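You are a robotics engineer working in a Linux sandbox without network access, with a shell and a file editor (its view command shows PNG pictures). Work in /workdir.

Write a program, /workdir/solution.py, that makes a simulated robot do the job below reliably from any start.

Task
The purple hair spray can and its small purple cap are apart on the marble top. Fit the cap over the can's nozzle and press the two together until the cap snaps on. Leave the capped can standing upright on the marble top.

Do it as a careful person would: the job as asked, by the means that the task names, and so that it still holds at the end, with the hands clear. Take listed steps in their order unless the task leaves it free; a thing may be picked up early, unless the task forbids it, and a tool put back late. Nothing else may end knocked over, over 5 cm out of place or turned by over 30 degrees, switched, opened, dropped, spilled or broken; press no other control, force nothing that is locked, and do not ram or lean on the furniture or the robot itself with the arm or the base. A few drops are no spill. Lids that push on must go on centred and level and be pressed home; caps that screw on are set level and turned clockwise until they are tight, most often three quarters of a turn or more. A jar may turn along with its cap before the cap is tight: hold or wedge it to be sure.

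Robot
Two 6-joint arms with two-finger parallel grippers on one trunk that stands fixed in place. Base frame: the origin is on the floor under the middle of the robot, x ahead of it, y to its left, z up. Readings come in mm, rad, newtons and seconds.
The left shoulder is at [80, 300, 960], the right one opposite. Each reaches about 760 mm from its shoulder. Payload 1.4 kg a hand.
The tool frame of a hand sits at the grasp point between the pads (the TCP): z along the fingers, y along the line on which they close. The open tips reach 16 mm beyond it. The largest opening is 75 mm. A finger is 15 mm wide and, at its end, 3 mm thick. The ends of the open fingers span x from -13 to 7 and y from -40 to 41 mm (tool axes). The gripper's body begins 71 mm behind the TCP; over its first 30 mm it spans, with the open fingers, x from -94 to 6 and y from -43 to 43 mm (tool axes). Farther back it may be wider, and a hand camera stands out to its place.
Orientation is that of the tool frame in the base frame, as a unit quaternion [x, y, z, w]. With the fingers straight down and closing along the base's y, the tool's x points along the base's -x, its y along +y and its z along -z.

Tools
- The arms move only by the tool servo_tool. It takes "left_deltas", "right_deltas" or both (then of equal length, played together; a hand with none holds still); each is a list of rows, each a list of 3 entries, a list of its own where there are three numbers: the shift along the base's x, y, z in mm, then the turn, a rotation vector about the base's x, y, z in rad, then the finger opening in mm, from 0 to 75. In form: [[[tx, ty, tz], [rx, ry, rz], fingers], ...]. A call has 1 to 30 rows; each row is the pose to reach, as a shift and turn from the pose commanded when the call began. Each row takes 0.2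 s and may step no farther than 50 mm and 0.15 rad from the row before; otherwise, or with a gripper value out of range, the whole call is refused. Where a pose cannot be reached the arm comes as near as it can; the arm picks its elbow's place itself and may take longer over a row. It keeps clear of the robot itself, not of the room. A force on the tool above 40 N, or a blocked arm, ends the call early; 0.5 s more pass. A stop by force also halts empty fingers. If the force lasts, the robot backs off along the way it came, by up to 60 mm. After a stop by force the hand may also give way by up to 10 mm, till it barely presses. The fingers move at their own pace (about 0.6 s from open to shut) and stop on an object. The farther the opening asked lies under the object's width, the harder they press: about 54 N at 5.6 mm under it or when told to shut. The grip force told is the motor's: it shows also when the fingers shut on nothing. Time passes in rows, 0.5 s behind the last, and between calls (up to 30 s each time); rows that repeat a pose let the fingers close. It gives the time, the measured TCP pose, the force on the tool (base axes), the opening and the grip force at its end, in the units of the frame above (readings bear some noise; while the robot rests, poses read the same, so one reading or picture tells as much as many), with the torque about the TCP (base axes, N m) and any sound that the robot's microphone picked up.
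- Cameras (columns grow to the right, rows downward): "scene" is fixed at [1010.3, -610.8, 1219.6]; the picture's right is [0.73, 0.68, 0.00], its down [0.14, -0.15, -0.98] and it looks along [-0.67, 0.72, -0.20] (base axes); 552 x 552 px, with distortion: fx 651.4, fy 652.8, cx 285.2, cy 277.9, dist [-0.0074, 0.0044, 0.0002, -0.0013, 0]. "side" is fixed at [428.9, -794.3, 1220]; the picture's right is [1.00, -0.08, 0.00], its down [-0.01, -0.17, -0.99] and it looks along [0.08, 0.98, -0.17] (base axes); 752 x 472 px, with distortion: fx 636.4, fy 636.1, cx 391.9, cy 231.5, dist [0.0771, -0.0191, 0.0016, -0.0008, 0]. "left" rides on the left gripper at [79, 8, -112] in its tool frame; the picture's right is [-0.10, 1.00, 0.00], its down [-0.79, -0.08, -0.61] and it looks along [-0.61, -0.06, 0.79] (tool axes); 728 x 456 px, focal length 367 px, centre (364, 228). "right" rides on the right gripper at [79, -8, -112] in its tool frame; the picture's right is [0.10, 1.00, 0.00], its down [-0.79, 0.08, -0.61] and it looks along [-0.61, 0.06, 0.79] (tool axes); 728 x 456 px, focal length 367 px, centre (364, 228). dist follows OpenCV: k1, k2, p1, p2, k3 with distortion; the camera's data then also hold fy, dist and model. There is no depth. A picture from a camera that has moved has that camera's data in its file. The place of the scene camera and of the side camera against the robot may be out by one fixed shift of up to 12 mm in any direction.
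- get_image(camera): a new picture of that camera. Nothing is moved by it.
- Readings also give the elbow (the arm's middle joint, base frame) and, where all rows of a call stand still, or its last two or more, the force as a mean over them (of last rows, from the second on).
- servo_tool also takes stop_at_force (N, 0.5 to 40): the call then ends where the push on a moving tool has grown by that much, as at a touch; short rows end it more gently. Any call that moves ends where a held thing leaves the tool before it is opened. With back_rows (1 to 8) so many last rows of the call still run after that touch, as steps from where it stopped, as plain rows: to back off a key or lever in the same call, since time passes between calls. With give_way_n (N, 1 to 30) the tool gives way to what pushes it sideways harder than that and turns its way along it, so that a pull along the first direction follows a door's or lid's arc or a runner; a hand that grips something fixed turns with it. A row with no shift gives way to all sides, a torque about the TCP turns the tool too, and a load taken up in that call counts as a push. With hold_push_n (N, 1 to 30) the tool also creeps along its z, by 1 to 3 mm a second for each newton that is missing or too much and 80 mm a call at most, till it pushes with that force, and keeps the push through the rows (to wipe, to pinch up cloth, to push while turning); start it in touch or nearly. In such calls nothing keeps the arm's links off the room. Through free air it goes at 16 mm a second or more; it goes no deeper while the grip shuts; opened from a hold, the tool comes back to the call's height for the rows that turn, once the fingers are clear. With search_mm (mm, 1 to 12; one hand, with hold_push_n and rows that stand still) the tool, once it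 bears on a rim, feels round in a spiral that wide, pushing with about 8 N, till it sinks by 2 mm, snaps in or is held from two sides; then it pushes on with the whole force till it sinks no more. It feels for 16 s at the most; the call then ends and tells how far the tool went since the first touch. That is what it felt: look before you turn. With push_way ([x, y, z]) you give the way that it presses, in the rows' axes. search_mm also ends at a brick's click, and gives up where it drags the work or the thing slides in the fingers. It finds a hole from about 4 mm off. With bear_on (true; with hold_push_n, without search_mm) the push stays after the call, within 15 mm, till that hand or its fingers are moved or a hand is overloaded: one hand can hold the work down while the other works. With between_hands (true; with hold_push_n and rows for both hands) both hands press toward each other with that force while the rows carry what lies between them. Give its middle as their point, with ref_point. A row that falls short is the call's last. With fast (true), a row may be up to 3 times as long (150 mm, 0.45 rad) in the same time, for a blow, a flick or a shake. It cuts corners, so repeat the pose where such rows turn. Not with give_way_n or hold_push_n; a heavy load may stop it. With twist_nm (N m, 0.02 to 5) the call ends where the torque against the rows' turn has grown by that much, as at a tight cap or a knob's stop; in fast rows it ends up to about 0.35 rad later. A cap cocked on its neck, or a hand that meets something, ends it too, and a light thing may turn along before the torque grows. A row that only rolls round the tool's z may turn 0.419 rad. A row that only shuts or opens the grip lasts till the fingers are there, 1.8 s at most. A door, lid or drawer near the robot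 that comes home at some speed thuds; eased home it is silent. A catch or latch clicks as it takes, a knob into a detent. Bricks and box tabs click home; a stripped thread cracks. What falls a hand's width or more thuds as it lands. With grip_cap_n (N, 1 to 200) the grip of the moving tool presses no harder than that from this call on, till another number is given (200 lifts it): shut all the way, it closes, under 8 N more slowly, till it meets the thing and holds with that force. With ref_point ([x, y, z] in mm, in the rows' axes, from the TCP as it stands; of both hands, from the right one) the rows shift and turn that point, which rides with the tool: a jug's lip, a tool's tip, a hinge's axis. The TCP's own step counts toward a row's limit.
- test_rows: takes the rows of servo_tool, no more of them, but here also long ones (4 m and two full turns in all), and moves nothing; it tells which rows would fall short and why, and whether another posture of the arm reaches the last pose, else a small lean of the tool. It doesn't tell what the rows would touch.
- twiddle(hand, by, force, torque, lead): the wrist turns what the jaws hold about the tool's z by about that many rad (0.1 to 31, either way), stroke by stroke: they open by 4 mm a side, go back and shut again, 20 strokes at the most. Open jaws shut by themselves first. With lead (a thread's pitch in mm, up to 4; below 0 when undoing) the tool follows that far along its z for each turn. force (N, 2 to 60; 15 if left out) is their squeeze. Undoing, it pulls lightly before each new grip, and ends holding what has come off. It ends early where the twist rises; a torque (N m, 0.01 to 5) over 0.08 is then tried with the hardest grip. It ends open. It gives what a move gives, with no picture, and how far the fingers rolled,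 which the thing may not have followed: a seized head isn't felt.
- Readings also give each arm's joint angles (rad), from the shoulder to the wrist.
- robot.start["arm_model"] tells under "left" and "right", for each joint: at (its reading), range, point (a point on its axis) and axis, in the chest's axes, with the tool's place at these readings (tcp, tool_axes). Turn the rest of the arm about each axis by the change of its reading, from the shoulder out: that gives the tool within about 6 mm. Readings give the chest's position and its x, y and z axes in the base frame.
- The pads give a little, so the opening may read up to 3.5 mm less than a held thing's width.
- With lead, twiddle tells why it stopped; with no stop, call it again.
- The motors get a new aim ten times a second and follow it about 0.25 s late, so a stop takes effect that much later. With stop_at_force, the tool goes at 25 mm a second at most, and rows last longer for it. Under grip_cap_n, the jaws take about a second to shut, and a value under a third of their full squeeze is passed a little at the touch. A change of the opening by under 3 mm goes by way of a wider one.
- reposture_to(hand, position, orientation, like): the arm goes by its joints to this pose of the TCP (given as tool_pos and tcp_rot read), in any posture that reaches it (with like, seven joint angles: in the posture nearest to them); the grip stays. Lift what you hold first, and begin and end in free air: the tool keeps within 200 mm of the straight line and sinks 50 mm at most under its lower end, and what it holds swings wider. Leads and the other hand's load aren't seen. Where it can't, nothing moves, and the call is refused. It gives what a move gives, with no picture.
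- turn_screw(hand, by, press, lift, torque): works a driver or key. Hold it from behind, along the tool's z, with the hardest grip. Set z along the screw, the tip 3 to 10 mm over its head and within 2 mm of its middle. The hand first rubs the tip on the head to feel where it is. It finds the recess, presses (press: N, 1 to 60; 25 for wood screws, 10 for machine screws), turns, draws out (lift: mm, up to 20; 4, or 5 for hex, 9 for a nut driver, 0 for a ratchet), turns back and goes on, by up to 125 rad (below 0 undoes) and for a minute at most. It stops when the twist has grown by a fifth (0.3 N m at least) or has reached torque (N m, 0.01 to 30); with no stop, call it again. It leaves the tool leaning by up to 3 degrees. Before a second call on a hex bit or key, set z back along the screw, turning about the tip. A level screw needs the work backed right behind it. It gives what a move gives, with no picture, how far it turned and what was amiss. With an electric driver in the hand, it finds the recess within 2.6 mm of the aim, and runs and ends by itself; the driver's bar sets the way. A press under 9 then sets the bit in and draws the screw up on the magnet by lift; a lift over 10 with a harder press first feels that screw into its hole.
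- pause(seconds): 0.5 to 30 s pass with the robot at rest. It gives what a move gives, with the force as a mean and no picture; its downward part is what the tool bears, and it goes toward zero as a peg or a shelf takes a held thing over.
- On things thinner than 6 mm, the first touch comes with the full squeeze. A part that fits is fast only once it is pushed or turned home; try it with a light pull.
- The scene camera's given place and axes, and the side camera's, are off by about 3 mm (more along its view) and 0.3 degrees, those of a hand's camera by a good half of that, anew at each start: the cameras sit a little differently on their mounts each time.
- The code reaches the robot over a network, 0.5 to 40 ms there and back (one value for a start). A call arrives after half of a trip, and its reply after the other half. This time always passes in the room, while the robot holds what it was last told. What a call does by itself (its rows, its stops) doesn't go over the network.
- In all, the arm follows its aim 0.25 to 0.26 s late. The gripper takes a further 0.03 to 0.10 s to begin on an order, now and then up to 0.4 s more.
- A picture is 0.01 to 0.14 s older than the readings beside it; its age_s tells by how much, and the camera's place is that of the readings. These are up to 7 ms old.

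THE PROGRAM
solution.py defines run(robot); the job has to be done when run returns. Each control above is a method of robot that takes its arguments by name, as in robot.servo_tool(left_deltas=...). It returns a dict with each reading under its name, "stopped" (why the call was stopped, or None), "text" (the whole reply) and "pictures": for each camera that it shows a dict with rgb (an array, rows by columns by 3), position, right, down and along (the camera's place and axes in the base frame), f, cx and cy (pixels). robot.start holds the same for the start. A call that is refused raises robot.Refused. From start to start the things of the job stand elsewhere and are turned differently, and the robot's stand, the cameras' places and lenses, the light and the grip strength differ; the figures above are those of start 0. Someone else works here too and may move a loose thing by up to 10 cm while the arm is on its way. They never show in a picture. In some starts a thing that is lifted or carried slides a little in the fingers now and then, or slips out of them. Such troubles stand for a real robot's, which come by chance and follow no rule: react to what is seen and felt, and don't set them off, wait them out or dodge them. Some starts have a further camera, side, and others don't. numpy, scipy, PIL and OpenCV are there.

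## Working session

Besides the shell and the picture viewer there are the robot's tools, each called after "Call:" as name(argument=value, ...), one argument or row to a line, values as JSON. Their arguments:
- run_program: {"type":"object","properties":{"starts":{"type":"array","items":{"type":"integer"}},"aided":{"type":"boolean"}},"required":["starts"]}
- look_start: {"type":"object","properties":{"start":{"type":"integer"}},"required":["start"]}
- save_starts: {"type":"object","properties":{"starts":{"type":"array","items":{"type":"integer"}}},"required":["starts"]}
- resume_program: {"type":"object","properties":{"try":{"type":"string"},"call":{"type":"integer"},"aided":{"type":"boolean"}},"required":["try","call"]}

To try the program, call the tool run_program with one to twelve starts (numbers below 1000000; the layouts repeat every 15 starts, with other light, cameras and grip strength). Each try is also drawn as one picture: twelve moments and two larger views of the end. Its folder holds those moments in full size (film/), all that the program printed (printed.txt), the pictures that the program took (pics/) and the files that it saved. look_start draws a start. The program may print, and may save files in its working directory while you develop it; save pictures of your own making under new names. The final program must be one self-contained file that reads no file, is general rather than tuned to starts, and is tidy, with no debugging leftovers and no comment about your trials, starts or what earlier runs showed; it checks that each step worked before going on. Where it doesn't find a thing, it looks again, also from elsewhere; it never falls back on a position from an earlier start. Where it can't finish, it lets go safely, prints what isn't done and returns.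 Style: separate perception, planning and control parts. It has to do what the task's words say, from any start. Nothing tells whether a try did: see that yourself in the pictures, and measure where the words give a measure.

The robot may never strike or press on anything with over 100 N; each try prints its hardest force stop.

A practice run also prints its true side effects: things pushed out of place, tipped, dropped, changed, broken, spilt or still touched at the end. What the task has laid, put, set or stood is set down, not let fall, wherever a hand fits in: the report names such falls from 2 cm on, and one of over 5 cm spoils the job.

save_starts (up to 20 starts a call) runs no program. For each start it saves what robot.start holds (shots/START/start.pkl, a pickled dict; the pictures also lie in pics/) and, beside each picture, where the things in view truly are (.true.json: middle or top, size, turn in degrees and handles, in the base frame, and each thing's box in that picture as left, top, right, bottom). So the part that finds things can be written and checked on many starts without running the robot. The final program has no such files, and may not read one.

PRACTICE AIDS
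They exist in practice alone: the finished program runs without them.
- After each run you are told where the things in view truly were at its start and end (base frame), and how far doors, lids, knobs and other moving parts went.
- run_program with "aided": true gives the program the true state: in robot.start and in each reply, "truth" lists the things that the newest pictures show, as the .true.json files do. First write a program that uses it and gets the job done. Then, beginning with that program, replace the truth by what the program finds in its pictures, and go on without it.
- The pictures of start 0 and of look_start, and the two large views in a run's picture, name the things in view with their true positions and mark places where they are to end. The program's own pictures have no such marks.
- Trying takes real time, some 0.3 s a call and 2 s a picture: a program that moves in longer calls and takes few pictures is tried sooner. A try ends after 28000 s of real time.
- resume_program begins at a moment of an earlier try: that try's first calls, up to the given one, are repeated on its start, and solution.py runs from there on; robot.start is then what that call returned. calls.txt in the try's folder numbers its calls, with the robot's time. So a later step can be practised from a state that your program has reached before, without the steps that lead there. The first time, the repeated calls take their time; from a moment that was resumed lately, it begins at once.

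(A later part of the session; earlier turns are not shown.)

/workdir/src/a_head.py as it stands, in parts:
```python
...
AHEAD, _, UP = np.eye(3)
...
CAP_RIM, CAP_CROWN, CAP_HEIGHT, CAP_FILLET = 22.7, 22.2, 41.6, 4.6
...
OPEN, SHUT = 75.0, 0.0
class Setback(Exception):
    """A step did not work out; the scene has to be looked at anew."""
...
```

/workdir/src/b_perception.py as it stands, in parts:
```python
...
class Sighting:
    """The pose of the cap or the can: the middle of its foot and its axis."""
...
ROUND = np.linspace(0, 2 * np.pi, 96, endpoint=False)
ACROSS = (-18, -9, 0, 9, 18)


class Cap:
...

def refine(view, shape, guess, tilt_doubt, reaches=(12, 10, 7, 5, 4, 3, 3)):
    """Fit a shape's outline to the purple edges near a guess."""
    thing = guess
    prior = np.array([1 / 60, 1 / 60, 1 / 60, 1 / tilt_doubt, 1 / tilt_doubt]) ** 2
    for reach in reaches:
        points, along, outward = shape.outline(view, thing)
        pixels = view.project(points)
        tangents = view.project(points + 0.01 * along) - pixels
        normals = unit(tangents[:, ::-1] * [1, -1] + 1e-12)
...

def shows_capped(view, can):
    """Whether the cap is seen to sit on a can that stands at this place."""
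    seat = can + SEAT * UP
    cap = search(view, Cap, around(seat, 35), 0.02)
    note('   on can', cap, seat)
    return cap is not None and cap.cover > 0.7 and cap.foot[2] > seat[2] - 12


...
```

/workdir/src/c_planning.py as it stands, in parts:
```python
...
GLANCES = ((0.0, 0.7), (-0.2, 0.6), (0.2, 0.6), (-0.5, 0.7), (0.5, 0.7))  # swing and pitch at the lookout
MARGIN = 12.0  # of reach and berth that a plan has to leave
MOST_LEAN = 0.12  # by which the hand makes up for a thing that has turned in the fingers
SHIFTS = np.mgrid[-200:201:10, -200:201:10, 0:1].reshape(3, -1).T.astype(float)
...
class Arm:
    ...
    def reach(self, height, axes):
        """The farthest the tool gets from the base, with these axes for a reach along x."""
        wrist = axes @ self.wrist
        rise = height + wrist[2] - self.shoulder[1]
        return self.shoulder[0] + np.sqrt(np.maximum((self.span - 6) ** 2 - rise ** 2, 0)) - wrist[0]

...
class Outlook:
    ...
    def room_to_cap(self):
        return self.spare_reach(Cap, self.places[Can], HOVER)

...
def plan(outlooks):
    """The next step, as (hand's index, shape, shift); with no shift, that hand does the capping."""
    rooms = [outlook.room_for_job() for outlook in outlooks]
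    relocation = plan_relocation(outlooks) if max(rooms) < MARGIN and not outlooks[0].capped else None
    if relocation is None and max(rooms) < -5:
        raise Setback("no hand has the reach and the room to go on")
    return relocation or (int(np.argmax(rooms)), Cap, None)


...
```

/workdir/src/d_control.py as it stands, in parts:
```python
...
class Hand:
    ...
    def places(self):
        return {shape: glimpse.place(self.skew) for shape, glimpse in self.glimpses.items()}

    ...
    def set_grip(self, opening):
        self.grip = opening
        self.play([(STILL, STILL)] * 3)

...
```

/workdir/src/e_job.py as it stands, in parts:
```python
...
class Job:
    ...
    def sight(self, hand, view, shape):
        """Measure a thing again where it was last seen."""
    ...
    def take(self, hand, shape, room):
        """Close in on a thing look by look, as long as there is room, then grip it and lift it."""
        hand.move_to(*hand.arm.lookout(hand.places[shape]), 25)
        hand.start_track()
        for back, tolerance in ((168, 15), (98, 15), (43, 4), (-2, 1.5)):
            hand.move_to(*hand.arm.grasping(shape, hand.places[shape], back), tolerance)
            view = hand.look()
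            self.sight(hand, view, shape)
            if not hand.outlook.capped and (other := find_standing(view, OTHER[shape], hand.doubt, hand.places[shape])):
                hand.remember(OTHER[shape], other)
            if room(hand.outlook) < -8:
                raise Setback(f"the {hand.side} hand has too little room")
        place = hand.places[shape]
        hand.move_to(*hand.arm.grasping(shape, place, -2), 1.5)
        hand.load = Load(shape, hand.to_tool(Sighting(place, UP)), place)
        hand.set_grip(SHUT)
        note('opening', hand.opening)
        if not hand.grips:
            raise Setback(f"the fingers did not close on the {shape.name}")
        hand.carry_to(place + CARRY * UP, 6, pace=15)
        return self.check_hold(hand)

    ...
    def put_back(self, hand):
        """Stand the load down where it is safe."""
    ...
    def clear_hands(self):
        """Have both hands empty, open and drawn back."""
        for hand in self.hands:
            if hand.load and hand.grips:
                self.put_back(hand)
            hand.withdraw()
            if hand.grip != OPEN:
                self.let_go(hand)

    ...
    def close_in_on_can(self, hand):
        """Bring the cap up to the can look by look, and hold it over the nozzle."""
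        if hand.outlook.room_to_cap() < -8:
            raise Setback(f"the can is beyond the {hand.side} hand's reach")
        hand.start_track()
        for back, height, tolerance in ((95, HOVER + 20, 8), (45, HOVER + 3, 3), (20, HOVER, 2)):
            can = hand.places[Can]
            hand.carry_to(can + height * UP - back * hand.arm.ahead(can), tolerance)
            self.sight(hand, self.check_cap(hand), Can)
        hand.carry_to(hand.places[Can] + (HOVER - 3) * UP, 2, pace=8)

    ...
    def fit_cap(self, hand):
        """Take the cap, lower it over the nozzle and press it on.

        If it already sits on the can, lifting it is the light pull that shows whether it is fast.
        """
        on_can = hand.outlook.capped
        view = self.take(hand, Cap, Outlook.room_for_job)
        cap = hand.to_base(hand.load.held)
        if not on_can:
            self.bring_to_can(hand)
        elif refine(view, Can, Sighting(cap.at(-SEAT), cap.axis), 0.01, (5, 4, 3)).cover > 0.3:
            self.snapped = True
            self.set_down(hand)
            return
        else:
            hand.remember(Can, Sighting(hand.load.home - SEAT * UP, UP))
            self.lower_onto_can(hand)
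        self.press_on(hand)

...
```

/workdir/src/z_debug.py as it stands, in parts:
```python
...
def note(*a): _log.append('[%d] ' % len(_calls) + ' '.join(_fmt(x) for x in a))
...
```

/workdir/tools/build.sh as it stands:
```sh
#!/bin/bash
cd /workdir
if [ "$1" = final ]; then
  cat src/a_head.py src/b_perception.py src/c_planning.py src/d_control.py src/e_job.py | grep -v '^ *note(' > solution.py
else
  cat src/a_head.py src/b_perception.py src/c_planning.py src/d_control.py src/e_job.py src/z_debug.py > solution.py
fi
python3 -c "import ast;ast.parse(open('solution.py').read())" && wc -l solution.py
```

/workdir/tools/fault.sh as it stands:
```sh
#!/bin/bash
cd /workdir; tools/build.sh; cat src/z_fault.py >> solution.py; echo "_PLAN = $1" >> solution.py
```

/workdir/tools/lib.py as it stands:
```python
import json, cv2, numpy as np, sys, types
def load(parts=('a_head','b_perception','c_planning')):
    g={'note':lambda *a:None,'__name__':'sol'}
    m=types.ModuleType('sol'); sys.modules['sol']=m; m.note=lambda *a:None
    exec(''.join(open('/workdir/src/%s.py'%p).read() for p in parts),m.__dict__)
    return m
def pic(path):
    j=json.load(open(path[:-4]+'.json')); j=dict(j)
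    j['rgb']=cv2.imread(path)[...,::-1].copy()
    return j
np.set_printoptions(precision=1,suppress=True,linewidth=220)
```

```bash
cd /workdir && python3 - <<'EOF'
def sub(f,a,b):
    s=open(f).read(); assert s.count(a)==1,(f,a,s.count(a)); open(f,'w').write(s.replace(a,b))
sub('src/b_perception.py','def shows_capped(','''def stands_on_rim(view, place):
    """Whether the cap at this place is seen to stand with its rounded end up."""
    upright = refine(view, Cap, Sighting(place, UP), 0.03, FINE_REACHES)
    inverted = refine(view, Cap, Sighting(place + CAP_HEIGHT * UP, -UP), 0.03, FINE_REACHES)
    note('   rim', upright, inverted)
    return upright.quality > max(0.75, inverted.quality - 0.03)


def shows_capped(''')
sub('src/b_perception.py','def refine(view, shape, guess, tilt_doubt, reaches=(12, 10, 7, 5, 4, 3, 3)):','def refine(view, shape, guess, tilt_doubt, reaches=(12, 10, 7) + FINE_REACHES):')
sub('src/b_perception.py','ACROSS = (-18, -9, 0, 9, 18)\n','ACROSS = (-18, -9, 0, 9, 18)\nFINE_REACHES = (5, 4, 3, 3)  # px within which edges are sought, round by round, from a good guess\n')
sub('src/e_job.py','0.01, (5, 4, 3)).cover','0.01, FINE_REACHES).cover')
sub('src/e_job.py','''            self.sight(hand, view, shape)
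            if not hand.outlook''','''            self.sight(hand, view, shape)
            if shape is Cap and back > 2 * CAP_HEIGHT and not stands_on_rim(view, hand.places[Cap]):
                raise Setback("the cap does not stand on its rim")
            if not hand.outlook''')
sub('src/c_planning.py','(self.span - 6) ** 2','(self.span - SLACK) ** 2')
sub('src/c_planning.py','MARGIN = 12.0  # of reach and berth that a plan has to leave\n','SLACK = 9.0  # by which an arm stays short of straight, where it cannot be steered\nMARGIN = 10.0  # of reach and berth that a plan should leave\nSHORTFALL = -5.0  # of reach or berth at which a step is given up\n')
sub('src/c_planning.py','max(rooms) < -5:','max(rooms) < SHORTFALL / 2:')
sub('src/e_job.py','room(hand.outlook) < -8:','room(hand.outlook) < SHORTFALL:')
sub('src/e_job.py','room_to_cap() < -8:','room_to_cap() < SHORTFALL:')
EOF
python3 tools/replay.py runs/012* runs/011_start{126,133,135} 2>&1 | cut -c1-130; tools/build.sh
```

```text
012_start1003 right can [-80.  10.   0.] (array([537.4,   8.1, 865.9]), 'rooms after', [29.3, -21.8])
012_start123456 right can [-100.   60.    0.] (array([550.1,  17.8, 873.5]), 'rooms after', [11.0, -87.7])
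012_start141 right can [-100.   80.    0.] (array([533.4,  31.6, 855.1]), 'rooms after', [5.0, -104.0])
012_start150 left cap [-100.  -90.    0.] (array([543. ,  86.7, 871.5]), 'rooms after', [-82.5, 29.7])
012_start156 right can [-100.   70.    0.] (array([534.3,  16.7, 857.7]), 'rooms after', [14.4, -97.3])
012_start2017 right cap None 
012_start3344 left cap None 
012_start40506 right can [-100.   70.    0.] (array([530.8,  18.3, 857.6]), 'rooms after', [15.1, -97.8])
012_start51234 right cap None 
012_start654321 right can [-90.  50.   0.] (array([541.9,  -1.6, 855.4]), 'rooms after', [7.7, -75.9])
012_start77777 right cap None 
012_start900001 right cap None 
011_start126 right can [-100.   70.    0.] (array([535.8,  20.7, 860.3]), 'rooms after', [14.8, -97.3])
011_start133 right can [-80.  10.   0.] (array([535.1,   6.3, 862.3]), 'rooms after', [31.6, -21.7])
011_start135 right can [-50. 120.   0.] (array([548.9, -27.4, 856.2]), 'rooms after', [33.5, -118.7])
1022 solution.py
```

Call:
run_program(
  starts=[201,202,203,204,205,206,207,208,209,210,211,212],
)

```text
start 201: the program ran to its end; ended at 89 s after 90 calls; force stops 0; side effects: none; picture: runs/014_start201/film.png
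truly, at the start (base frame, mm): hair spray can middle [639.0, -70.0, 937.0], turned -153.0 degrees; lid middle [650.0, 80.0, 881.0], turned -90.0 degrees; top left drawer middle [726.0, 475.0, 693.0], slid to -0.0 (shut 0.0, open 420.0); sponge middle [820.0, -270.0, 876.0]
truly, at the end (base frame, mm): hair spray can middle [536.0, -11.0, 937.0], turned -140.0 degrees; lid middle [536.0, -11.0, 1004.0], turned -101.0 degrees
truly, parts that move: top left drawer slides from 0 (shut) to 420 (open) mm: -0 at the start, -0 to -0 on the way, -0 at the end; left cupboard door turns from 0 (shut) to 105 (open) degrees: 0 at the start, 0 to 0 on the way, 0 at the end
Done: the cap has snapped on and the can stands upright.

start 202: the program ran to its end; ended at 67 s after 73 calls; force stops 0; side effects: none; picture: runs/014_start202/film.png
truly, at the start (base frame, mm): hair spray can middle [568.0, -32.0, 937.0], turned -164.0 degrees; lid middle [500.0, 80.0, 881.0], turned -90.0 degrees; sponge middle [670.0, -270.0, 876.0]; plastic cup middle [690.0, -400.0, 910.0], turned -90.0 degrees; squeegee middle [720.0, 150.0, 872.0], turned -90.0 degrees; microfibre cloth middle [761.0, 509.0, 863.0], its own corners [[595.0, 679.0, 863.0], [593.0, 355.0, 863.0], [916.0, 347.0, 865.0], [918.0, 670.0, 863.0]], 100% lying open; right cupboard door middle [371.0, -196.0, 462.0], turned to 0.0 degrees (shut 0.0, open 105.0); bud vase middle [830.0, -250.0, 935.0], turned -90.0 degrees
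truly, at the end (base frame, mm): hair spray can middle [567.0, -33.0, 937.0], turned -163.0 degrees; lid middle [567.0, -33.0, 1004.0], turned -103.0 degrees; sponge middle [670.0, -270.0, 876.0]
truly, parts that move: right cupboard door turns from 0 (shut) to 105 (open) degrees: 0 at the start, 0 to 0 on the way, 0 at the end; left cupboard door turns from 0 (shut) to 105 (open) degrees: 0 at the start, 0 to 0 on the way, 0 at the end; glass spray trigger turns from 0 (shut) to 20 (open) degrees: -0 at the start, -0 to -0 on the way, -0 at the end; bathroom spray trigger turns from 0 (shut) to 20 (open) degrees: -0 at the start, -0 to -0 on the way, -0 at the end
Done: the cap has snapped on and the can stands upright.

start 203: the program ran to its end; ended at 64 s after 66 calls; force stops 0; side effects: none; picture: runs/014_start203/film.png
truly, at the start (base frame, mm): hair spray can middle [459.0, -98.0, 937.0], turned -175.0 degrees; lid middle [550.0, 30.0, 881.0], turned -90.0 degrees; top left drawer middle [626.0, 425.0, 693.0], slid to -0.0 (shut 0.0, open 420.0); right cupboard door middle [421.0, -246.0, 462.0], turned to 0.0 degrees (shut 0.0, open 105.0); top right drawer middle [626.0, -615.0, 693.0], slid to 0.0 (shut 0.0, open 420.0); microfibre cloth middle [811.0, 459.0, 863.0], its own corners [[645.0, 629.0, 863.0], [643.0, 305.0, 863.0], [966.0, 297.0, 865.0], [968.0, 620.0, 863.0]], 100% lying open; squeegee middle [770.0, 100.0, 872.0], turned -90.0 degrees
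truly, at the end (base frame, mm): hair spray can middle [459.0, -98.0, 937.0], turned -175.0 degrees; lid middle [459.0, -98.0, 1004.0], turned -105.0 degrees
truly, parts that move: top left drawer slides from 0 (shut) to 420 (open) mm: -0 at the start, -0 to -0 on the way, -0 at the end; right cupboard door turns from 0 (shut) to 105 (open) degrees: 0 at the start, 0 to 0 on the way, 0 at the end; top right drawer slides from 0 (shut) to 420 (open) mm: 0 at the start, 0 to 0 on the way, 0 at the end; left cupboard door turns from 0 (shut) to 105 (open) degrees: 0 at the start, 0 to 0 on the way, 0 at the end
Done: the cap has snapped on and the can stands upright.

start 204: the program ran to its end; ended at 70 s after 73 calls; force stops 0; side effects: none; picture: runs/014_start204/film.png
truly, at the start (base frame, mm): hair spray can middle [473.0, -131.0, 937.0], turned 84.0 degrees; lid middle [500.0, 80.0, 881.0], turned -90.0 degrees; sponge middle [670.0, -270.0, 876.0]; plastic cup middle [690.0, -400.0, 910.0], turned -90.0 degrees; top left drawer middle [576.0, 475.0, 693.0], slid to -0.0 (shut 0.0, open 420.0); squeegee middle [720.0, 150.0, 872.0], turned -90.0 degrees; microfibre cloth middle [761.0, 509.0, 863.0], its own corners [[595.0, 679.0, 863.0], [593.0, 355.0, 863.0], [916.0, 347.0, 865.0], [918.0, 670.0, 863.0]], 100% lying open; bud vase middle [830.0, -250.0, 935.0], turned -90.0 degrees; right cupboard door middle [371.0, -196.0, 462.0], turned to 0.0 degrees (shut 0.0, open 105.0)
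truly, at the end (base frame, mm): hair spray can middle [474.0, -131.0, 937.0], turned 84.0 degrees; lid middle [474.0, -131.0, 1004.0], turned -106.0 degrees
truly, parts that move: top left drawer slides from 0 (shut) to 420 (open) mm: -0 at the start, -0 to -0 on the way, -0 at the end; right cupboard door turns from 0 (shut) to 105 (open) degrees: 0 at the start, 0 to 0 on the way, 0 at the end; left cupboard door turns from 0 (shut) to 105 (open) degrees: 0 at the start, 0 to 0 on the way, 0 at the end; glass spray trigger turns from 0 (shut) to 20 (open) degrees: -0 at the start, -0 to -0 on the way, -0 at the end
Done: the cap has snapped on and the can stands upright.

start 205: the program ran to its end; ended at 56 s after 58 calls; force stops 0; side effects: none; picture: runs/014_start205/film.png
truly, at the start (base frame, mm): hair spray can middle [533.0, -154.0, 937.0], turned -13.0 degrees; lid middle [550.0, 30.0, 881.0], turned -90.0 degrees; sponge middle [720.0, -320.0, 876.0]; top left drawer middle [626.0, 425.0, 693.0], slid to -0.0 (shut 0.0, open 420.0); plastic cup middle [740.0, -450.0, 910.0], turned -90.0 degrees; right cupboard door middle [421.0, -246.0, 462.0], turned to 0.0 degrees (shut 0.0, open 105.0); top right drawer middle [626.0, -615.0, 693.0], slid to 0.0 (shut 0.0, open 420.0); microfibre cloth middle [811.0, 459.0, 863.0], its own corners [[645.0, 629.0, 863.0], [643.0, 305.0, 863.0], [966.0, 297.0, 865.0], [968.0, 620.0, 863.0]], 100% lying open; squeegee middle [770.0, 100.0, 872.0], turned -90.0 degrees
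truly, at the end (base frame, mm): hair spray can middle [533.0, -154.0, 937.0], turned -13.0 degrees; lid middle [533.0, -154.0, 1004.0], turned -108.0 degrees
truly, parts that move: top left drawer slides from 0 (shut) to 420 (open) mm: -0 at the start, -0 to -0 on the way, -0 at the end; right cupboard door turns from 0 (shut) to 105 (open) degrees: 0 at the start, 0 to 0 on the way, 0 at the end; top right drawer slides from 0 (shut) to 420 (open) mm: 0 at the start, 0 to 0 on the way, 0 at the end; left cupboard door turns from 0 (shut) to 105 (open) degrees: 0 at the start, 0 to 0 on the way, 0 at the end
Done: the cap has snapped on and the can stands upright.

start 206: the program ran to its end; ended at 64 s after 66 calls; force stops 0; side effects: none; picture: runs/014_start206/film.png
truly, at the start (base frame, mm): hair spray can middle [583.0, -231.0, 937.0], turned 138.0 degrees; lid middle [550.0, 80.0, 881.0], turned -90.0 degrees; sponge middle [720.0, -270.0, 876.0]; top left drawer middle [626.0, 475.0, 693.0], slid to -0.0 (shut 0.0, open 420.0); plastic cup middle [740.0, -400.0, 910.0], turned -90.0 degrees; top right drawer middle [626.0, -565.0, 693.0], slid to 0.0 (shut 0.0, open 420.0); squeegee middle [770.0, 150.0, 872.0], turned -90.0 degrees; right cupboard door middle [421.0, -196.0, 462.0], turned to 0.0 degrees (shut 0.0, open 105.0)
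truly, at the end (base frame, mm): hair spray can middle [581.0, -231.0, 937.0], turned 139.0 degrees; lid middle [581.0, -231.0, 1004.0], turned -117.0 degrees; sponge middle [720.0, -270.0, 876.0]
truly, parts that move: top left drawer slides from 0 (shut) to 420 (open) mm: -0 at the start, -0 to -0 on the way, -0 at the end; top right drawer slides from 0 (shut) to 420 (open) mm: 0 at the start, 0 to 0 on the way, 0 at the end; right cupboard door turns from 0 (shut) to 105 (open) degrees: 0 at the start, 0 to 0 on the way, 0 at the end; left cupboard door turns from 0 (shut) to 105 (open) degrees: 0 at the start, 0 to 0 on the way, 0 at the end; soap dispenser pump slides from 0 (shut) to 13 (open) mm: -0 at the start, -0 to -0 on the way, -0 at the end; bathroom spray trigger turns from 0 (shut) to 20 (open) degrees: -0 at the start, -0 to -0 on the way, -0 at the end
Done: the cap has snapped on and the can stands upright.

start 207: the program ran to its end; ended at 62 s after 66 calls; force stops 0; side effects: none; picture: runs/014_start207/film.png
truly, at the start (base frame, mm): hair spray can middle [489.0, -159.0, 937.0], turned -64.0 degrees; lid middle [500.0, 80.0, 881.0], turned -90.0 degrees; sponge middle [670.0, -270.0, 876.0]; plastic cup middle [690.0, -400.0, 910.0], turned -90.0 degrees; top left drawer middle [576.0, 475.0, 693.0], slid to -0.0 (shut 0.0, open 420.0); top right drawer middle [576.0, -565.0, 693.0], slid to 0.0 (shut 0.0, open 420.0); squeegee middle [720.0, 150.0, 872.0], turned -90.0 degrees; microfibre cloth middle [761.0, 509.0, 863.0], its own corners [[595.0, 679.0, 863.0], [593.0, 355.0, 863.0], [916.0, 347.0, 865.0], [918.0, 670.0, 863.0]], 100% lying open; bud vase middle [830.0, -250.0, 935.0], turned -90.0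 degrees; right cupboard door middle [371.0, -196.0, 462.0], turned to 0.0 degrees (shut 0.0, open 105.0)
truly, at the end (base frame, mm): hair spray can middle [489.0, -159.0, 937.0], turned -63.0 degrees; lid middle [489.0, -159.0, 1004.0], turned -111.0 degrees; sponge middle [670.0, -270.0, 876.0]
truly, parts that move: top left drawer slides from 0 (shut) to 420 (open) mm: -0 at the start, -0 to -0 on the way, -0 at the end; top right drawer slides from 0 (shut) to 420 (open) mm: 0 at the start, 0 to 0 on the way, 0 at the end; right cupboard door turns from 0 (shut) to 105 (open) degrees: 0 at the start, 0 to 0 on the way, 0 at the end; left cupboard door turns from 0 (shut) to 105 (open) degrees: 0 at the start, 0 to 0 on the way, 0 at the end; glass spray trigger turns from 0 (shut) to 20 (open) degrees: -0 at the start, -0 to -0 on the way, -0 at the end; bathroom spray trigger turns from 0 (shut) to 20 (open) degrees: -0 at the start, -0 to -0 on the way, -0 at the end
Done: the cap has snapped on and the can stands upright.

start 208: the program ran to its end; ended at 87 s after 87 calls; force stops 0; side effects: none; picture: runs/014_start208/film.png
truly, at the start (base frame, mm): hair spray can middle [616.0, -3.0, 937.0], turned -48.0 degrees; lid middle [550.0, 130.0, 881.0], turned -90.0 degrees; sponge middle [720.0, -220.0, 876.0]; plastic cup middle [740.0, -350.0, 910.0], turned -90.0 degrees; top right drawer middle [626.0, -515.0, 693.0], slid to 0.0 (shut 0.0, open 420.0); top left drawer middle [626.0, 525.0, 693.0], slid to -0.0 (shut 0.0, open 420.0); squeegee middle [770.0, 200.0, 872.0], turned -90.0 degrees
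truly, at the end (base frame, mm): hair spray can middle [552.0, 9.0, 937.0], turned -44.0 degrees; lid middle [552.0, 9.0, 1004.0], turned -101.0 degrees
truly, parts that move: top right drawer slides from 0 (shut) to 420 (open) mm: 0 at the start, 0 to 0 on the way, 0 at the end; top left drawer slides from 0 (shut) to 420 (open) mm: -0 at the start, -0 to -0 on the way, -0 at the end; bathroom spray trigger turns from 0 (shut) to 20 (open) degrees: -0 at the start, -0 to -0 on the way, -0 at the end; glass spray trigger turns from 0 (shut) to 20 (open) degrees: -0 at the start, -0 to -0 on the way, -0 at the end; left cupboard door turns from 0 (shut) to 105 (open) degrees: 0 at the start, 0 to 0 on the way, 0 at the end
Done: the cap has snapped on and the can stands upright.

start 209: the program ran to its end; ended at 86 s after 90 calls; force stops 0; side effects: none; picture: runs/014_start209/film.png
truly, at the start (base frame, mm): hair spray can middle [523.0, -70.0, 937.0], turned 148.0 degrees; sponge middle [670.0, -320.0, 876.0]; lid middle [500.0, 30.0, 881.0], turned -90.0 degrees; top left drawer middle [576.0, 425.0, 693.0], slid to -0.0 (shut 0.0, open 420.0); plastic cup middle [690.0, -450.0, 910.0], turned -90.0 degrees; microfibre cloth middle [761.0, 459.0, 863.0], its own corners [[595.0, 629.0, 863.0], [593.0, 305.0, 863.0], [916.0, 297.0, 865.0], [918.0, 620.0, 863.0]], 100% lying open; squeegee middle [720.0, 100.0, 872.0], turned -90.0 degrees; right cupboard door middle [371.0, -246.0, 462.0], turned to 0.0 degrees (shut 0.0, open 105.0); bud vase middle [830.0, -300.0, 935.0], turned -90.0 degrees
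truly, at the end (base frame, mm): hair spray can middle [524.0, -70.0, 937.0], turned 148.0 degrees; lid middle [524.0, -70.0, 1004.0], turned -103.0 degrees; sponge middle [670.0, -320.0, 876.0]
truly, parts that move: top left drawer slides from 0 (shut) to 420 (open) mm: -0 at the start, -0 to -0 on the way, -0 at the end; right cupboard door turns from 0 (shut) to 105 (open) degrees: 0 at the start, 0 to 0 on the way, 0 at the end; left cupboard door turns from 0 (shut) to 105 (open) degrees: 0 at the start, 0 to 0 on the way, 0 at the end; glass spray trigger turns from 0 (shut) to 20 (open) degrees: -0 at the start, -0 to -0 on the way, -0 at the end; bathroom spray trigger turns from 0 (shut) to 20 (open) degrees: -0 at the start, -0 to -0 on the way, -0 at the end
Done: the cap has snapped on and the can stands upright.

start 210: the program ran to its end; ended at 92 s after 94 calls; force stops 0; side effects: none; picture: runs/014_start210/film.png
truly, at the start (base frame, mm): hair spray can middle [594.0, -154.0, 937.0], turned -88.0 degrees; lid middle [650.0, 180.0, 881.0], turned -90.0 degrees; top right drawer middle [726.0, -465.0, 693.0], slid to 0.0 (shut 0.0, open 420.0); sponge middle [820.0, -170.0, 876.0]; plastic cup middle [840.0, -300.0, 910.0], turned -90.0 degrees
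truly, at the end (base frame, mm): hair spray can middle [589.0, -155.0, 937.0], turned -88.0 degrees; lid middle [589.0, -155.0, 1004.0], turned -127.0 degrees
truly, parts that move: top right drawer slides from 0 (shut) to 420 (open) mm: 0 at the start, 0 to 0 on the way, 0 at the end; top left drawer slides from 0 (shut) to 420 (open) mm: -0 at the start, -0 to -0 on the way, -0 at the end; left cupboard door turns from 0 (shut) to 105 (open) degrees: 0 at the start, 0 to 0 on the way, 0 at the end
Done: the cap has snapped on and the can stands upright.

start 211: the program ran to its end; ended at 65 s after 70 calls; force stops 0; side effects: none; picture: runs/014_start211/film.png
truly, at the start (base frame, mm): hair spray can middle [497.0, -210.0, 937.0], turned -66.0 degrees; lid middle [550.0, 80.0, 881.0], turned -90.0 degrees; sponge middle [720.0, -270.0, 876.0]; top left drawer middle [626.0, 475.0, 693.0], slid to -0.0 (shut 0.0, open 420.0); plastic cup middle [740.0, -400.0, 910.0], turned -90.0 degrees; top right drawer middle [626.0, -565.0, 693.0], slid to 0.0 (shut 0.0, open 420.0); squeegee middle [770.0, 150.0, 872.0], turned -90.0 degrees; right cupboard door middle [421.0, -196.0, 462.0], turned to 0.0 degrees (shut 0.0, open 105.0)
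truly, at the end (base frame, mm): hair spray can middle [496.0, -210.0, 937.0], turned -66.0 degrees; lid middle [496.0, -210.0, 1004.0], turned -117.0 degrees; sponge middle [720.0, -270.0, 876.0]
truly, parts that move: top left drawer slides from 0 (shut) to 420 (open) mm: -0 at the start, -0 to -0 on the way, -0 at the end; top right drawer slides from 0 (shut) to 420 (open) mm: 0 at the start, 0 to 0 on the way, 0 at the end; right cupboard door turns from 0 (shut) to 105 (open) degrees: 0 at the start, 0 to 0 on the way, 0 at the end; left cupboard door turns from 0 (shut) to 105 (open) degrees: 0 at the start, 0 to 0 on the way, 0 at the end
Done: the cap has snapped on and the can stands upright.

start 212: the program ran to its end; ended at 67 s after 67 calls; force stops 0; side effects: none; picture: runs/014_start212/film.png
truly, at the start (base frame, mm): hair spray can middle [560.0, -73.0, 937.0], turned 126.0 degrees; lid middle [500.0, 80.0, 881.0], turned -90.0 degrees; sponge middle [670.0, -270.0, 876.0]; plastic cup middle [690.0, -400.0, 910.0], turned -90.0 degrees; top left drawer middle [576.0, 475.0, 693.0], slid to -0.0 (shut 0.0, open 420.0); top right drawer middle [576.0, -565.0, 693.0], slid to 0.0 (shut 0.0, open 420.0); squeegee middle [720.0, 150.0, 872.0], turned -90.0 degrees; microfibre cloth middle [761.0, 509.0, 863.0], its own corners [[595.0, 679.0, 863.0], [593.0, 355.0, 863.0], [916.0, 347.0, 865.0], [918.0, 670.0, 863.0]], 100% lying open; bud vase middle [830.0, -250.0, 935.0], turned -90.0 degrees; right cupboard door middle [371.0, -196.0, 462.0], turned to 0.0 degrees (shut 0.0, open 105.0)
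truly, at the end (base frame, mm): hair spray can middle [557.0, -74.0, 937.0], turned 126.0 degrees; lid middle [557.0, -74.0, 1004.0], turned -109.0 degrees; sponge middle [670.0, -270.0, 876.0]
truly, parts that move: top left drawer slides from 0 (shut) to 420 (open) mm: -0 at the start, -0 to -0 on the way, -0 at the end; top right drawer slides from 0 (shut) to 420 (open) mm: 0 at the start, 0 to 0 on the way, 0 at the end; right cupboard door turns from 0 (shut) to 105 (open) degrees: 0 at the start, 0 to 0 on the way, 0 at the end; left cupboard door turns from 0 (shut) to 105 (open) degrees: 0 at the start, 0 to 0 on the way, 0 at the end; glass spray trigger turns from 0 (shut) to 20 (open) degrees: -0 at the start, -0 to -0 on the way, -0 at the end; bathroom spray trigger turns from 0 (shut) to 20 (open) degrees: -0 at the start, -0 to -0 on the way, -0 at the end
Done: the cap has snapped on and the can stands upright.
```

```bash
cd /workdir && python3 - <<'EOF'
def sub(f,a,b):
    s=open(f).read(); assert s.count(a)==1,(f,a,s.count(a)); open(f,'w').write(s.replace(a,b))
sub('src/e_job.py','''            if hand.load and hand.grips:
                self.put_back(hand)
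''','''            if hand.load:
                hand.set_grip(SHUT)  # fingers that have lost their load need a moment to show it
                if hand.grips:
                    self.put_back(hand)
''')
sub('src/e_job.py','''            if hand.grip != OPEN:
''','''            if hand.grip == SHUT:
''')
EOF
grep -h ' rim ' runs/014*/log.txt | python3 -c "
import sys,re,numpy as np
q=np.array([[float(x) for x in re.findall(r'q([\d.]+)',l)] for l in sys.stdin]); print(len(q),q[:,0].min(),(q[:,0]-q[:,1]).min())"
tools/fault.sh "{n:'drop_high' for n in range(15)}"
```

```text
28 1.0 0.040000000000000036
1024 solution.py
```

Call:
run_program(
  starts=[1,4,8,9,10,12],
  aided=true,
)

```text
start 1: the program ran to its end; ended at 85 s after 84 calls; force stops 0; side effects: none; picture: runs/015_start1/film.png
truly, at the start (base frame, mm): hair spray can middle [497.0, -210.0, 937.0], turned -66.0 degrees; lid middle [550.0, 80.0, 881.0], turned -90.0 degrees; sponge middle [720.0, -270.0, 876.0]; top left drawer middle [626.0, 475.0, 693.0], slid to -0.0 (shut 0.0, open 420.0); plastic cup middle [740.0, -400.0, 910.0], turned -90.0 degrees; top right drawer middle [626.0, -565.0, 693.0], slid to 0.0 (shut 0.0, open 420.0); squeegee middle [770.0, 150.0, 872.0], turned -90.0 degrees; right cupboard door middle [421.0, -196.0, 462.0], turned to 0.0 degrees (shut 0.0, open 105.0)
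truly, at the end (base frame, mm): hair spray can middle [498.0, -210.0, 937.0], turned -66.0 degrees; lid middle [498.0, -210.0, 1004.0], turned -115.0 degrees; sponge middle [720.0, -270.0, 876.0]
truly, parts that move: top left drawer slides from 0 (shut) to 420 (open) mm: -0 at the start, -0 to -0 on the way, -0 at the end; top right drawer slides from 0 (shut) to 420 (open) mm: 0 at the start, 0 to 0 on the way, 0 at the end; right cupboard door turns from 0 (shut) to 105 (open) degrees: 0 at the start, 0 to 0 on the way, 0 at the end; left cupboard door turns from 0 (shut) to 105 (open) degrees: 0 at the start, 0 to 0 on the way, 0 at the end
FAULT drop_high
Setback: injected: slipped out.
Done: the cap has snapped on and the can stands upright.

start 4: the program ran to its end; ended at 329 s after 316 calls; force stops 0; side effects: none; picture: runs/015_start4/film.png
truly, at the start (base frame, mm): hair spray can middle [539.0, -108.0, 937.0], turned 150.0 degrees; lid middle [500.0, 80.0, 881.0], turned -90.0 degrees; sponge middle [670.0, -270.0, 876.0]; plastic cup middle [690.0, -400.0, 910.0], turned -90.0 degrees; squeegee middle [720.0, 150.0, 872.0], turned -90.0 degrees; microfibre cloth middle [761.0, 509.0, 863.0], its own corners [[595.0, 679.0, 863.0], [593.0, 355.0, 863.0], [916.0, 347.0, 865.0], [918.0, 670.0, 863.0]], 100% lying open; bud vase middle [830.0, -250.0, 935.0], turned -90.0 degrees; right cupboard door middle [371.0, -196.0, 462.0], turned to 0.0 degrees (shut 0.0, open 105.0)
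truly, at the end (base frame, mm): hair spray can middle [539.0, -108.0, 937.0], turned 150.0 degrees; lid middle [606.0, 229.0, 884.0], turned 21.0 degrees
truly, parts that move: right cupboard door turns from 0 (shut) to 105 (open) degrees: 0 at the start, 0 to 0 on the way, 0 at the end; left cupboard door turns from 0 (shut) to 105 (open) degrees: 0 at the start, 0 to 0 on the way, 0 at the end; glass spray trigger turns from 0 (shut) to 20 (open) degrees: -0 at the start, -0 to -0 on the way, -0 at the end
FAULT drop_high
Setback: injected: slipped out.
Setback: the cap is not to be seen standing on the top.
Setback: the cap is not to be seen standing on the top.
Setback: the cap is not to be seen standing on the top.
Setback: the cap is not to be seen standing on the top.
Setback: the cap is not to be seen standing on the top.
Setback: the cap is not to be seen standing on the top.
Setback: the cap is not to be seen standing on the top.
Setback: the cap is not to be seen standing on the top.
Setback: the cap is not to be seen standing on the top.
Setback: the cap is not to be seen standing on the top.
Setback: the cap is not to be seen standing on the top.
Setback: the cap is not to be seen standing on the top.
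Setback: the cap is not to be seen standing on the top.
Not done: the cap is not seen to be fast on the upright can.

start 8: the program ran to its end; ended at 92 s after 96 calls; force stops 0; side effects: none; picture: runs/015_start8/film.png
truly, at the start (base frame, mm): hair spray can middle [459.0, -98.0, 937.0], turned -175.0 degrees; lid middle [550.0, 30.0, 881.0], turned -90.0 degrees; top left drawer middle [626.0, 425.0, 693.0], slid to -0.0 (shut 0.0, open 420.0); sponge middle [720.0, -320.0, 876.0]; right cupboard door middle [421.0, -246.0, 462.0], turned to 0.0 degrees (shut 0.0, open 105.0); top right drawer middle [626.0, -615.0, 693.0], slid to 0.0 (shut 0.0, open 420.0); microfibre cloth middle [811.0, 459.0, 863.0], its own corners [[645.0, 629.0, 863.0], [643.0, 305.0, 863.0], [966.0, 297.0, 865.0], [968.0, 620.0, 863.0]], 100% lying open; squeegee middle [770.0, 100.0, 872.0], turned -90.0 degrees
truly, at the end (base frame, mm): hair spray can middle [459.0, -100.0, 937.0], turned -175.0 degrees; lid middle [459.0, -100.0, 1004.0], turned -102.0 degrees
truly, parts that move: top left drawer slides from 0 (shut) to 420 (open) mm: -0 at the start, -0 to -0 on the way, -0 at the end; right cupboard door turns from 0 (shut) to 105 (open) degrees: 0 at the start, 0 to 0 on the way, 0 at the end; top right drawer slides from 0 (shut) to 420 (open) mm: 0 at the start, 0 to 0 on the way, 0 at the end; left cupboard door turns from 0 (shut) to 105 (open) degrees: 0 at the start, 0 to 0 on the way, 0 at the end
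FAULT drop_high
Setback: injected: slipped out.
Setback: a move was stopped: stopped in row 3 (left hand): the arm was blocked; the commanded pose is now the measured one.
Done: the cap has snapped on and the can stands upright.

start 9: the program ran to its end; ended at 95 s after 97 calls; force stops 0; side effects: none; picture: runs/015_start9/film.png
truly, at the start (base frame, mm): hair spray can middle [473.0, -131.0, 937.0], turned 84.0 degrees; lid middle [500.0, 80.0, 881.0], turned -90.0 degrees; squeegee middle [720.0, 150.0, 872.0], turned -90.0 degrees; microfibre cloth middle [761.0, 509.0, 863.0], its own corners [[595.0, 679.0, 863.0], [593.0, 355.0, 863.0], [916.0, 347.0, 865.0], [918.0, 670.0, 863.0]], 100% lying open; right cupboard door middle [371.0, -196.0, 462.0], turned to 0.0 degrees (shut 0.0, open 105.0)
truly, at the end (base frame, mm): hair spray can middle [474.0, -131.0, 937.0], turned 84.0 degrees; lid middle [474.0, -131.0, 1004.0], turned -108.0 degrees
truly, parts that move: right cupboard door turns from 0 (shut) to 105 (open) degrees: 0 at the start, 0 to 0 on the way, 0 at the end; left cupboard door turns from 0 (shut) to 105 (open) degrees: 0 at the start, 0 to 0 on the way, 0 at the end; glass spray trigger turns from 0 (shut) to 20 (open) degrees: -0 at the start, -0 to -0 on the way, -0 at the end
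FAULT drop_high
Setback: injected: slipped out.
Done: the cap has snapped on and the can stands upright.

start 10: the program ran to its end; ended at 88 s after 91 calls; force stops 0; side effects: none; picture: runs/015_start10/film.png
truly, at the start (base frame, mm): hair spray can middle [533.0, -154.0, 937.0], turned -13.0 degrees; lid middle [550.0, 30.0, 881.0], turned -90.0 degrees; sponge middle [720.0, -320.0, 876.0]; top left drawer middle [626.0, 425.0, 693.0], slid to -0.0 (shut 0.0, open 420.0); plastic cup middle [740.0, -450.0, 910.0], turned -90.0 degrees; right cupboard door middle [421.0, -246.0, 462.0], turned to 0.0 degrees (shut 0.0, open 105.0); top right drawer middle [626.0, -615.0, 693.0], slid to 0.0 (shut 0.0, open 420.0); squeegee middle [770.0, 100.0, 872.0], turned -90.0 degrees; microfibre cloth middle [811.0, 459.0, 863.0], its own corners [[645.0, 629.0, 863.0], [643.0, 305.0, 863.0], [966.0, 297.0, 865.0], [968.0, 620.0, 863.0]], 100% lying open
truly, at the end (base frame, mm): hair spray can middle [532.0, -154.0, 937.0], turned -13.0 degrees; lid middle [532.0, -154.0, 1004.0], turned -108.0 degrees
truly, parts that move: top left drawer slides from 0 (shut) to 420 (open) mm: -0 at the start, -0 to -0 on the way, -0 at the end; right cupboard door turns from 0 (shut) to 105 (open) degrees: 0 at the start, 0 to 0 on the way, 0 at the end; top right drawer slides from 0 (shut) to 420 (open) mm: 0 at the start, 0 to 0 on the way, 0 at the end; left cupboard door turns from 0 (shut) to 105 (open) degrees: 0 at the start, 0 to 0 on the way, 0 at the end
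FAULT drop_high
Setback: injected: slipped out.
Done: the cap has snapped on and the can stands upright.

start 12: the program ran to its end; ended at 93 s after 94 calls; force stops 0; side effects: none; picture: runs/015_start12/film.png
truly, at the start (base frame, mm): hair spray can middle [489.0, -159.0, 937.0], turned -64.0 degrees; lid middle [500.0, 80.0, 881.0], turned -90.0 degrees; sponge middle [670.0, -270.0, 876.0]; top left drawer middle [576.0, 475.0, 693.0], slid to -0.0 (shut 0.0, open 420.0); top right drawer middle [576.0, -565.0, 693.0], slid to 0.0 (shut 0.0, open 420.0); squeegee middle [720.0, 150.0, 872.0], turned -90.0 degrees; microfibre cloth middle [761.0, 509.0, 863.0], its own corners [[595.0, 679.0, 863.0], [593.0, 355.0, 863.0], [916.0, 347.0, 865.0], [918.0, 670.0, 863.0]], 100% lying open; bud vase middle [830.0, -250.0, 935.0], turned -90.0 degrees; right cupboard door middle [371.0, -196.0, 462.0], turned to 0.0 degrees (shut 0.0, open 105.0)
truly, at the end (base frame, mm): hair spray can middle [488.0, -159.0, 937.0], turned -63.0 degrees; lid middle [488.0, -159.0, 1004.0], turned -106.0 degrees; sponge middle [670.0, -270.0, 876.0]
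truly, parts that move: top left drawer slides from 0 (shut) to 420 (open) mm: -0 at the start, -0 to -0 on the way, -0 at the end; top right drawer slides from 0 (shut) to 420 (open) mm: 0 at the start, 0 to 0 on the way, 0 at the end; right cupboard door turns from 0 (shut) to 105 (open) degrees: 0 at the start, 0 to 0 on the way, 0 at the end; left cupboard door turns from 0 (shut) to 105 (open) degrees: 0 at the start, 0 to 0 on the way, 0 at the end; glass spray trigger turns from 0 (shut) to 20 (open) degrees: -0 at the start, -0 to -0 on the way, -0 at the end
FAULT drop_high
Setback: injected: slipped out.
Done: the cap has snapped on and the can stands upright.
```

```bash
cd /workdir && cut -c1-190 runs/015_start8/log.txt | grep -v 'find\|on can None' | tail -28; python3 - <<'EOF'
import pickle,numpy as np
c=pickle.load(open('runs/015_start8/calls.pkl','rb'))
for i,(n,k,r) in enumerate(c):
    if r.get('stopped'):
        for j in range(i-7,i+3):
            n,k,r=c[j]
            if n=='servo_tool' and 'left_deltas' in k: print(j+1,len(k['left_deltas']),np.round(k['left_deltas'][-1][0],1),np.round(k['left_deltas'][-1][1],3),r['left_tool_pos'],r['left_force'],r.get('heard'))
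EOF
```

```text
[67]    move_to missed [ 1.1 -1.   1.5] [-0.2 -0.  -0.1]
[68] held <[21.9 -0.6 12. ] [-46.1   0.  -34.1] q0.79 c0.79> 46.20
[68] 148 <[453.  -96.7 867.7] [-0. -0.] q0.85 c0.42> rel [  5.6   1.3 146.4]
[71] held <[22.1 -0.9 11.9] [-46.    0.2 -34.2] q0.78 c0.78> 46.20
[71] 148 <[453.8 -96.3 867.7] [-0.1 -0.1] q0.89 c0.45> rel [  0.4   1.5 148.8]
[76]    move_to missed [ 0.  -0.5 -3.4] [ 0.2  0.4 -0.1]
[77] held <[22.  -0.5 11.8] [-45.9   0.1 -34.3] q0.79 c0.79> 46.20
[77] 138 <[453.9 -95.5 866.7] [-0.1 -0.1] q0.89 c0.45> rel [ -0.   -0.1 142.4]
[80] held <[22.1 -0.8 11.9] [-45.9   0.1 -34.3] q0.75 c0.75> 46.20
[80] 130 <[454.3 -95.2 866.3] [-0.1 -0.2] q0.91 c0.46> rel [ -0.5  -0.1 129.5]
[83] press 1 [ 0.7 -1.4 -1.6] [-0.2 -0.  -0.1] [2.4, -2.6, 4.9]
[84] press 2 [ 0.4 -1.1 -2.5] [-0.1  0.1  0. ] [2.2, -2.4, 7.1]
[85] press 3 [-0.9 -0.1 -3.5] [-0.   0.2 -0.1] [-1.0, 1.4, 4.6]
[86] press 4 [-0.9  0.1 -4.5] [ 0.   0.3 -0.2] [-4.1, 1.9, 6.3]
[87] press 5 [-1.1  0.7 -5.5] [ 0.1  0.3 -0. ] [0.2, -0.5, 10.7]
[88]   ! servo_tool stopped in row 3 (left hand): the arm was blocked; the commanded pose is now the measured one ['heard: snap', 'stops so far: 1', 'stopped in row 3 (left hand): the arm wa
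[88] SETBACK a move was stopped: stopped in row 3 (left hand): the arm was blocked; the commanded pose is now the measured one
[89]   ! servo_tool None ['stops so far: 1']
[90] held <[22.1 -0.7 11.8] [-46.1   0.  -34. ] q0.75 c0.75> 46.20
[91]   ! servo_tool None ['stops so far: 1']
[92]   ! servo_tool None ['stops so far: 1']
[93]   ! servo_tool None ['stops so far: 1']
[94] left can <[454.1 -99.6 860.4] [-0.  0.] q0.91 c0.91> skew [ 3.  -0.5 -1. ] tcp [ 265.   142.9 1060.1]
[94]    on can <[453.4 -99.  982.7] [-0.1 -0.6] q0.97 c0.97> [454.  -99.6 982.2]
[95]   ! servo_tool None ['stops so far: 1']
[96] right can <[453.8 -99.  864.1] [-0. -0.] q0.88 c0.88> skew [0.9 3.8 0. ] tcp [ 282.6 -164.3 1065.4]
[96]    on can <[453.4 -99.3 986. ] [0.1 0.3] q1.00 c1.00> [453.7 -99.  985.9]
[96] rooms [array([ 55.5, 132.3,  36.6,   1. ]), array([82.1, 82.1, 82.1,  1. ])]
81 2 [-0.4  0.4 -5.7] [-0.003  0.003 -0.001] [456.2, -99.0, 1016.0] [0.8, -1.1, 1.9] None
82 1 [ 0.7  1.  -0.8] [ 0.002 -0.003  0.006] [456.4, -98.5, 1014.4] [1.1, -1.3, 1.9] None
83 3 [ -4.7   6.  -17.3] [0.041 0.038 0.003] [457.8, -99.0, 1013.4] [2.4, -2.6, 4.9] None
84 3 [ -6.3   6.9 -16.7] [0.044 0.041 0.002] [457.5, -98.7, 1012.5] [2.2, -2.4, 7.1] None
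85 3 [ -6.6   7.1 -16.1] [ 0.043  0.04  -0.   ] [456.2, -97.7, 1011.5] [-1.0, 1.4, 4.6] None
86 3 [ -6.1   6.8 -15.4] [0.042 0.039 0.001] [456.2, -97.5, 1010.5] [-4.1, 1.9, 6.3] None
87 3 [ -6.4   7.1 -14.8] [0.041 0.037 0.002] [456.0, -96.9, 1009.5] [0.2, -0.5, 10.7] None
88 3 [ -6.7   7.  -14.3] [0.04  0.037 0.   ] [456.1, -99.1, 1013.1] [1.1, -0.2, 1.5] snap
89 3 [0. 0. 0.] [0. 0. 0.] [456.1, -99.0, 1013.1] [0.4, -0.2, -0.1] None
```

```bash
cd /workdir && cat > tools/press.py <<'EOF'
import pickle,numpy as np,glob,re,sys
out=[]
for d in sorted(glob.glob('runs/0*_start*')):
    if int(d[5:8])<9: continue
    c=pickle.load(open(d+'/calls.pkl','rb')); L=open(d+'/log.txt').read()
    st=[int(x) for x in re.findall(r'\[(\d+)\] press 1 ',L)]
    for s in st:
        P=np.zeros(3);R=np.zeros(3);i=s-1;n=0; side='left' if 'left_deltas' in c[i][1] else 'right'
        p0=np.array(c[i-1][2][side+'_tool_pos']); F=[]
        while True:
            k,r=c[i][1],c[i][2]; P+=k[side+'_deltas'][-1][0]; R+=k[side+'_deltas'][-1][1]; n+=1; F.append(r[side+'_force'][2])
            if r.get('stopped') or r.get('heard') or n>=10: break
            i+=1
        base=np.array([60,300 if side=='left' else -300])
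        out.append((n,d[5:],side,round(np.linalg.norm(p0[:2]-base)),round(np.linalg.norm(P)),round(P[2]),round(np.linalg.norm(R),2),'BLOCK' if r.get('stopped') else '',r.get('heard'),F[-3:]))
from collections import Counter
print(Counter(o[0] for o in out))
for o in sorted(out,key=lambda o:-o[4])[:14]: print(*o)
print([o for o in out if o[7]])
EOF
python3 tools/press.py; python3 - <<'EOF'
import pickle
c=pickle.load(open('/workdir/runs/015_start8/calls.pkl','rb')); print(c[87][2]['text'][:900])
EOF
```

```text
Counter({6: 33, 7: 21, 5: 8, 4: 1, 8: 1})
8 012_start40506 left 567 133 -117 0.4  snap [8.7, 10.7, 15.3]
7 010_start119 left 593 122 -110 0.36  snap [9.5, 11.9, 12.0]
7 014_start201 left 575 121 -109 0.36  snap [5.5, 11.8, 10.8]
7 012_start123456 left 571 119 -107 0.36  snap [8.1, 7.0, 10.1]
7 012_start141 left 562 119 -105 0.37  snap [9.2, 11.6, 11.8]
7 010_start122 right 548 118 -104 0.36  snap [8.4, 10.9, 15.3]
7 011_start126 left 556 118 -105 0.36  snap [8.4, 9.1, 9.4]
7 014_start212 right 552 118 -104 0.37  snap [9.2, 9.1, 13.1]
6 011_start134 left 595 114 -101 0.34  snap [10.2, 10.0, 14.1]
7 011_start124 right 513 109 -94 0.34  snap [8.4, 10.7, 14.2]
6 015_start8 left 562 109 -95 0.34 BLOCK snap [6.3, 10.7, 1.5]
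6 011_start135 left 586 108 -99 0.32  snap [4.4, 8.2, 10.6]
7 014_start206 right 530 108 -92 0.34  snap [10.4, 10.6, 14.0]
7 010_start116 right 527 107 -91 0.34  snap [6.1, 12.3, 14.3]
[(6, '015_start8', 'left', 562, 109, -95, np.float64(0.34), 'BLOCK', 'snap', [6.3, 10.7, 1.5])]
time: 84.5
left_tool_pos: [456.1, -99.1, 1013.1]
left_tcp_rot: [0.33, 0.823, -0.197, 0.418]
left_force: [1.1, -0.2, 1.5]
left_wrist_torque: [0.0, -0.02, -0.02]
left_opening: 46.2
left_grasp_force: 57.4
left_joint angles: [0.775, 0.466, 0.0, 1.381, 0.335, 1.534, 0.033]
left_elbow: [159.0, 203.0, 1195.8]
right_tool_pos: [282.4, -162.2, 1064.8]
right_tcp_rot: [-0.261, 0.894, 0.08, 0.355]
right_force: [-0.2, -0.9, -0.8]
right_wrist_torque: [0.02, -0.01, 0.01]
right_opening: 75.0
right_grasp_force: 0.1
right_joint angles: [0.59, -0.506, 0.0, 1.993, 0.911, 1.628, 0.0]
right_elbow: [-30.0, -360.0, 1191.1]
left joints allow a turn about the tool's z of: [2.094, -1.92]
chest position: [-0.0, -0.0, 960.1]
chest axes: [[1.0, 0.0, 0.0], [0.0, 1.0, 0.0], [0.0, 0.0, 1.0]]
heard: snap
stops so far: 1
stopped in row 3 (left hand): the arm was blocked; the commanded pose is now the measured one
```

```bash
cd /workdir && grep -E 'press|stopped' runs/013_start5/log.txt | cut -c1-120; tools/fault.sh "{n:'deaf' for n in range(15)}"
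```

```text
[52] FAULT at press_on
[55] press 1 [-1.8 -0.2 -2. ] [-0.3  0.2  0.1] [1.7, 2.2, 1.5]
[56] press 2 [-2.  -0.7 -2.7] [-0.3  0.5  0.1] [0.6, 0.4, 2.9]
[57] press 3 [-1.8  0.8 -4.3] [-0.3  0.3  0.3] [-5.0, -2.9, 3.2]
[58] press 4 [-1.4  0.2 -5. ] [-0.1  0.3  0.1] [0.1, 0.3, 6.8]
[59] press 5 [-1.8 -0.1 -5.5] [-0.4  0.7  0.1] [-3.2, -1.1, 6.4]
[60] press 6 [-2.6 -1.1 -7.7] [-0.3  0.7  0.2] [-4.9, -2.3, 7.1]
[61] press 7 [-3.1 -1.4 -8.7] [-0.5  0.8  0.1] [-4.4, -1.1, 11.2]
[62] press 8 [-3.2 -1.3 -9.8] [-0.5  0.9  0.1] [-5.9, -1.0, 15.2]
[63] press 9 [ -3.9  -1.5 -10.8] [-0.3  0.5  0. ] [-0.5, 0.4, 18.8]
[64]   ! servo_tool stopped in row 2 (right hand): the arm was blocked; the commanded pose is now the measured one ['sto
[64] SETBACK a move was stopped: stopped in row 2 (right hand): the arm was blocked; the commanded pose is now the measu
1024 solution.py
```

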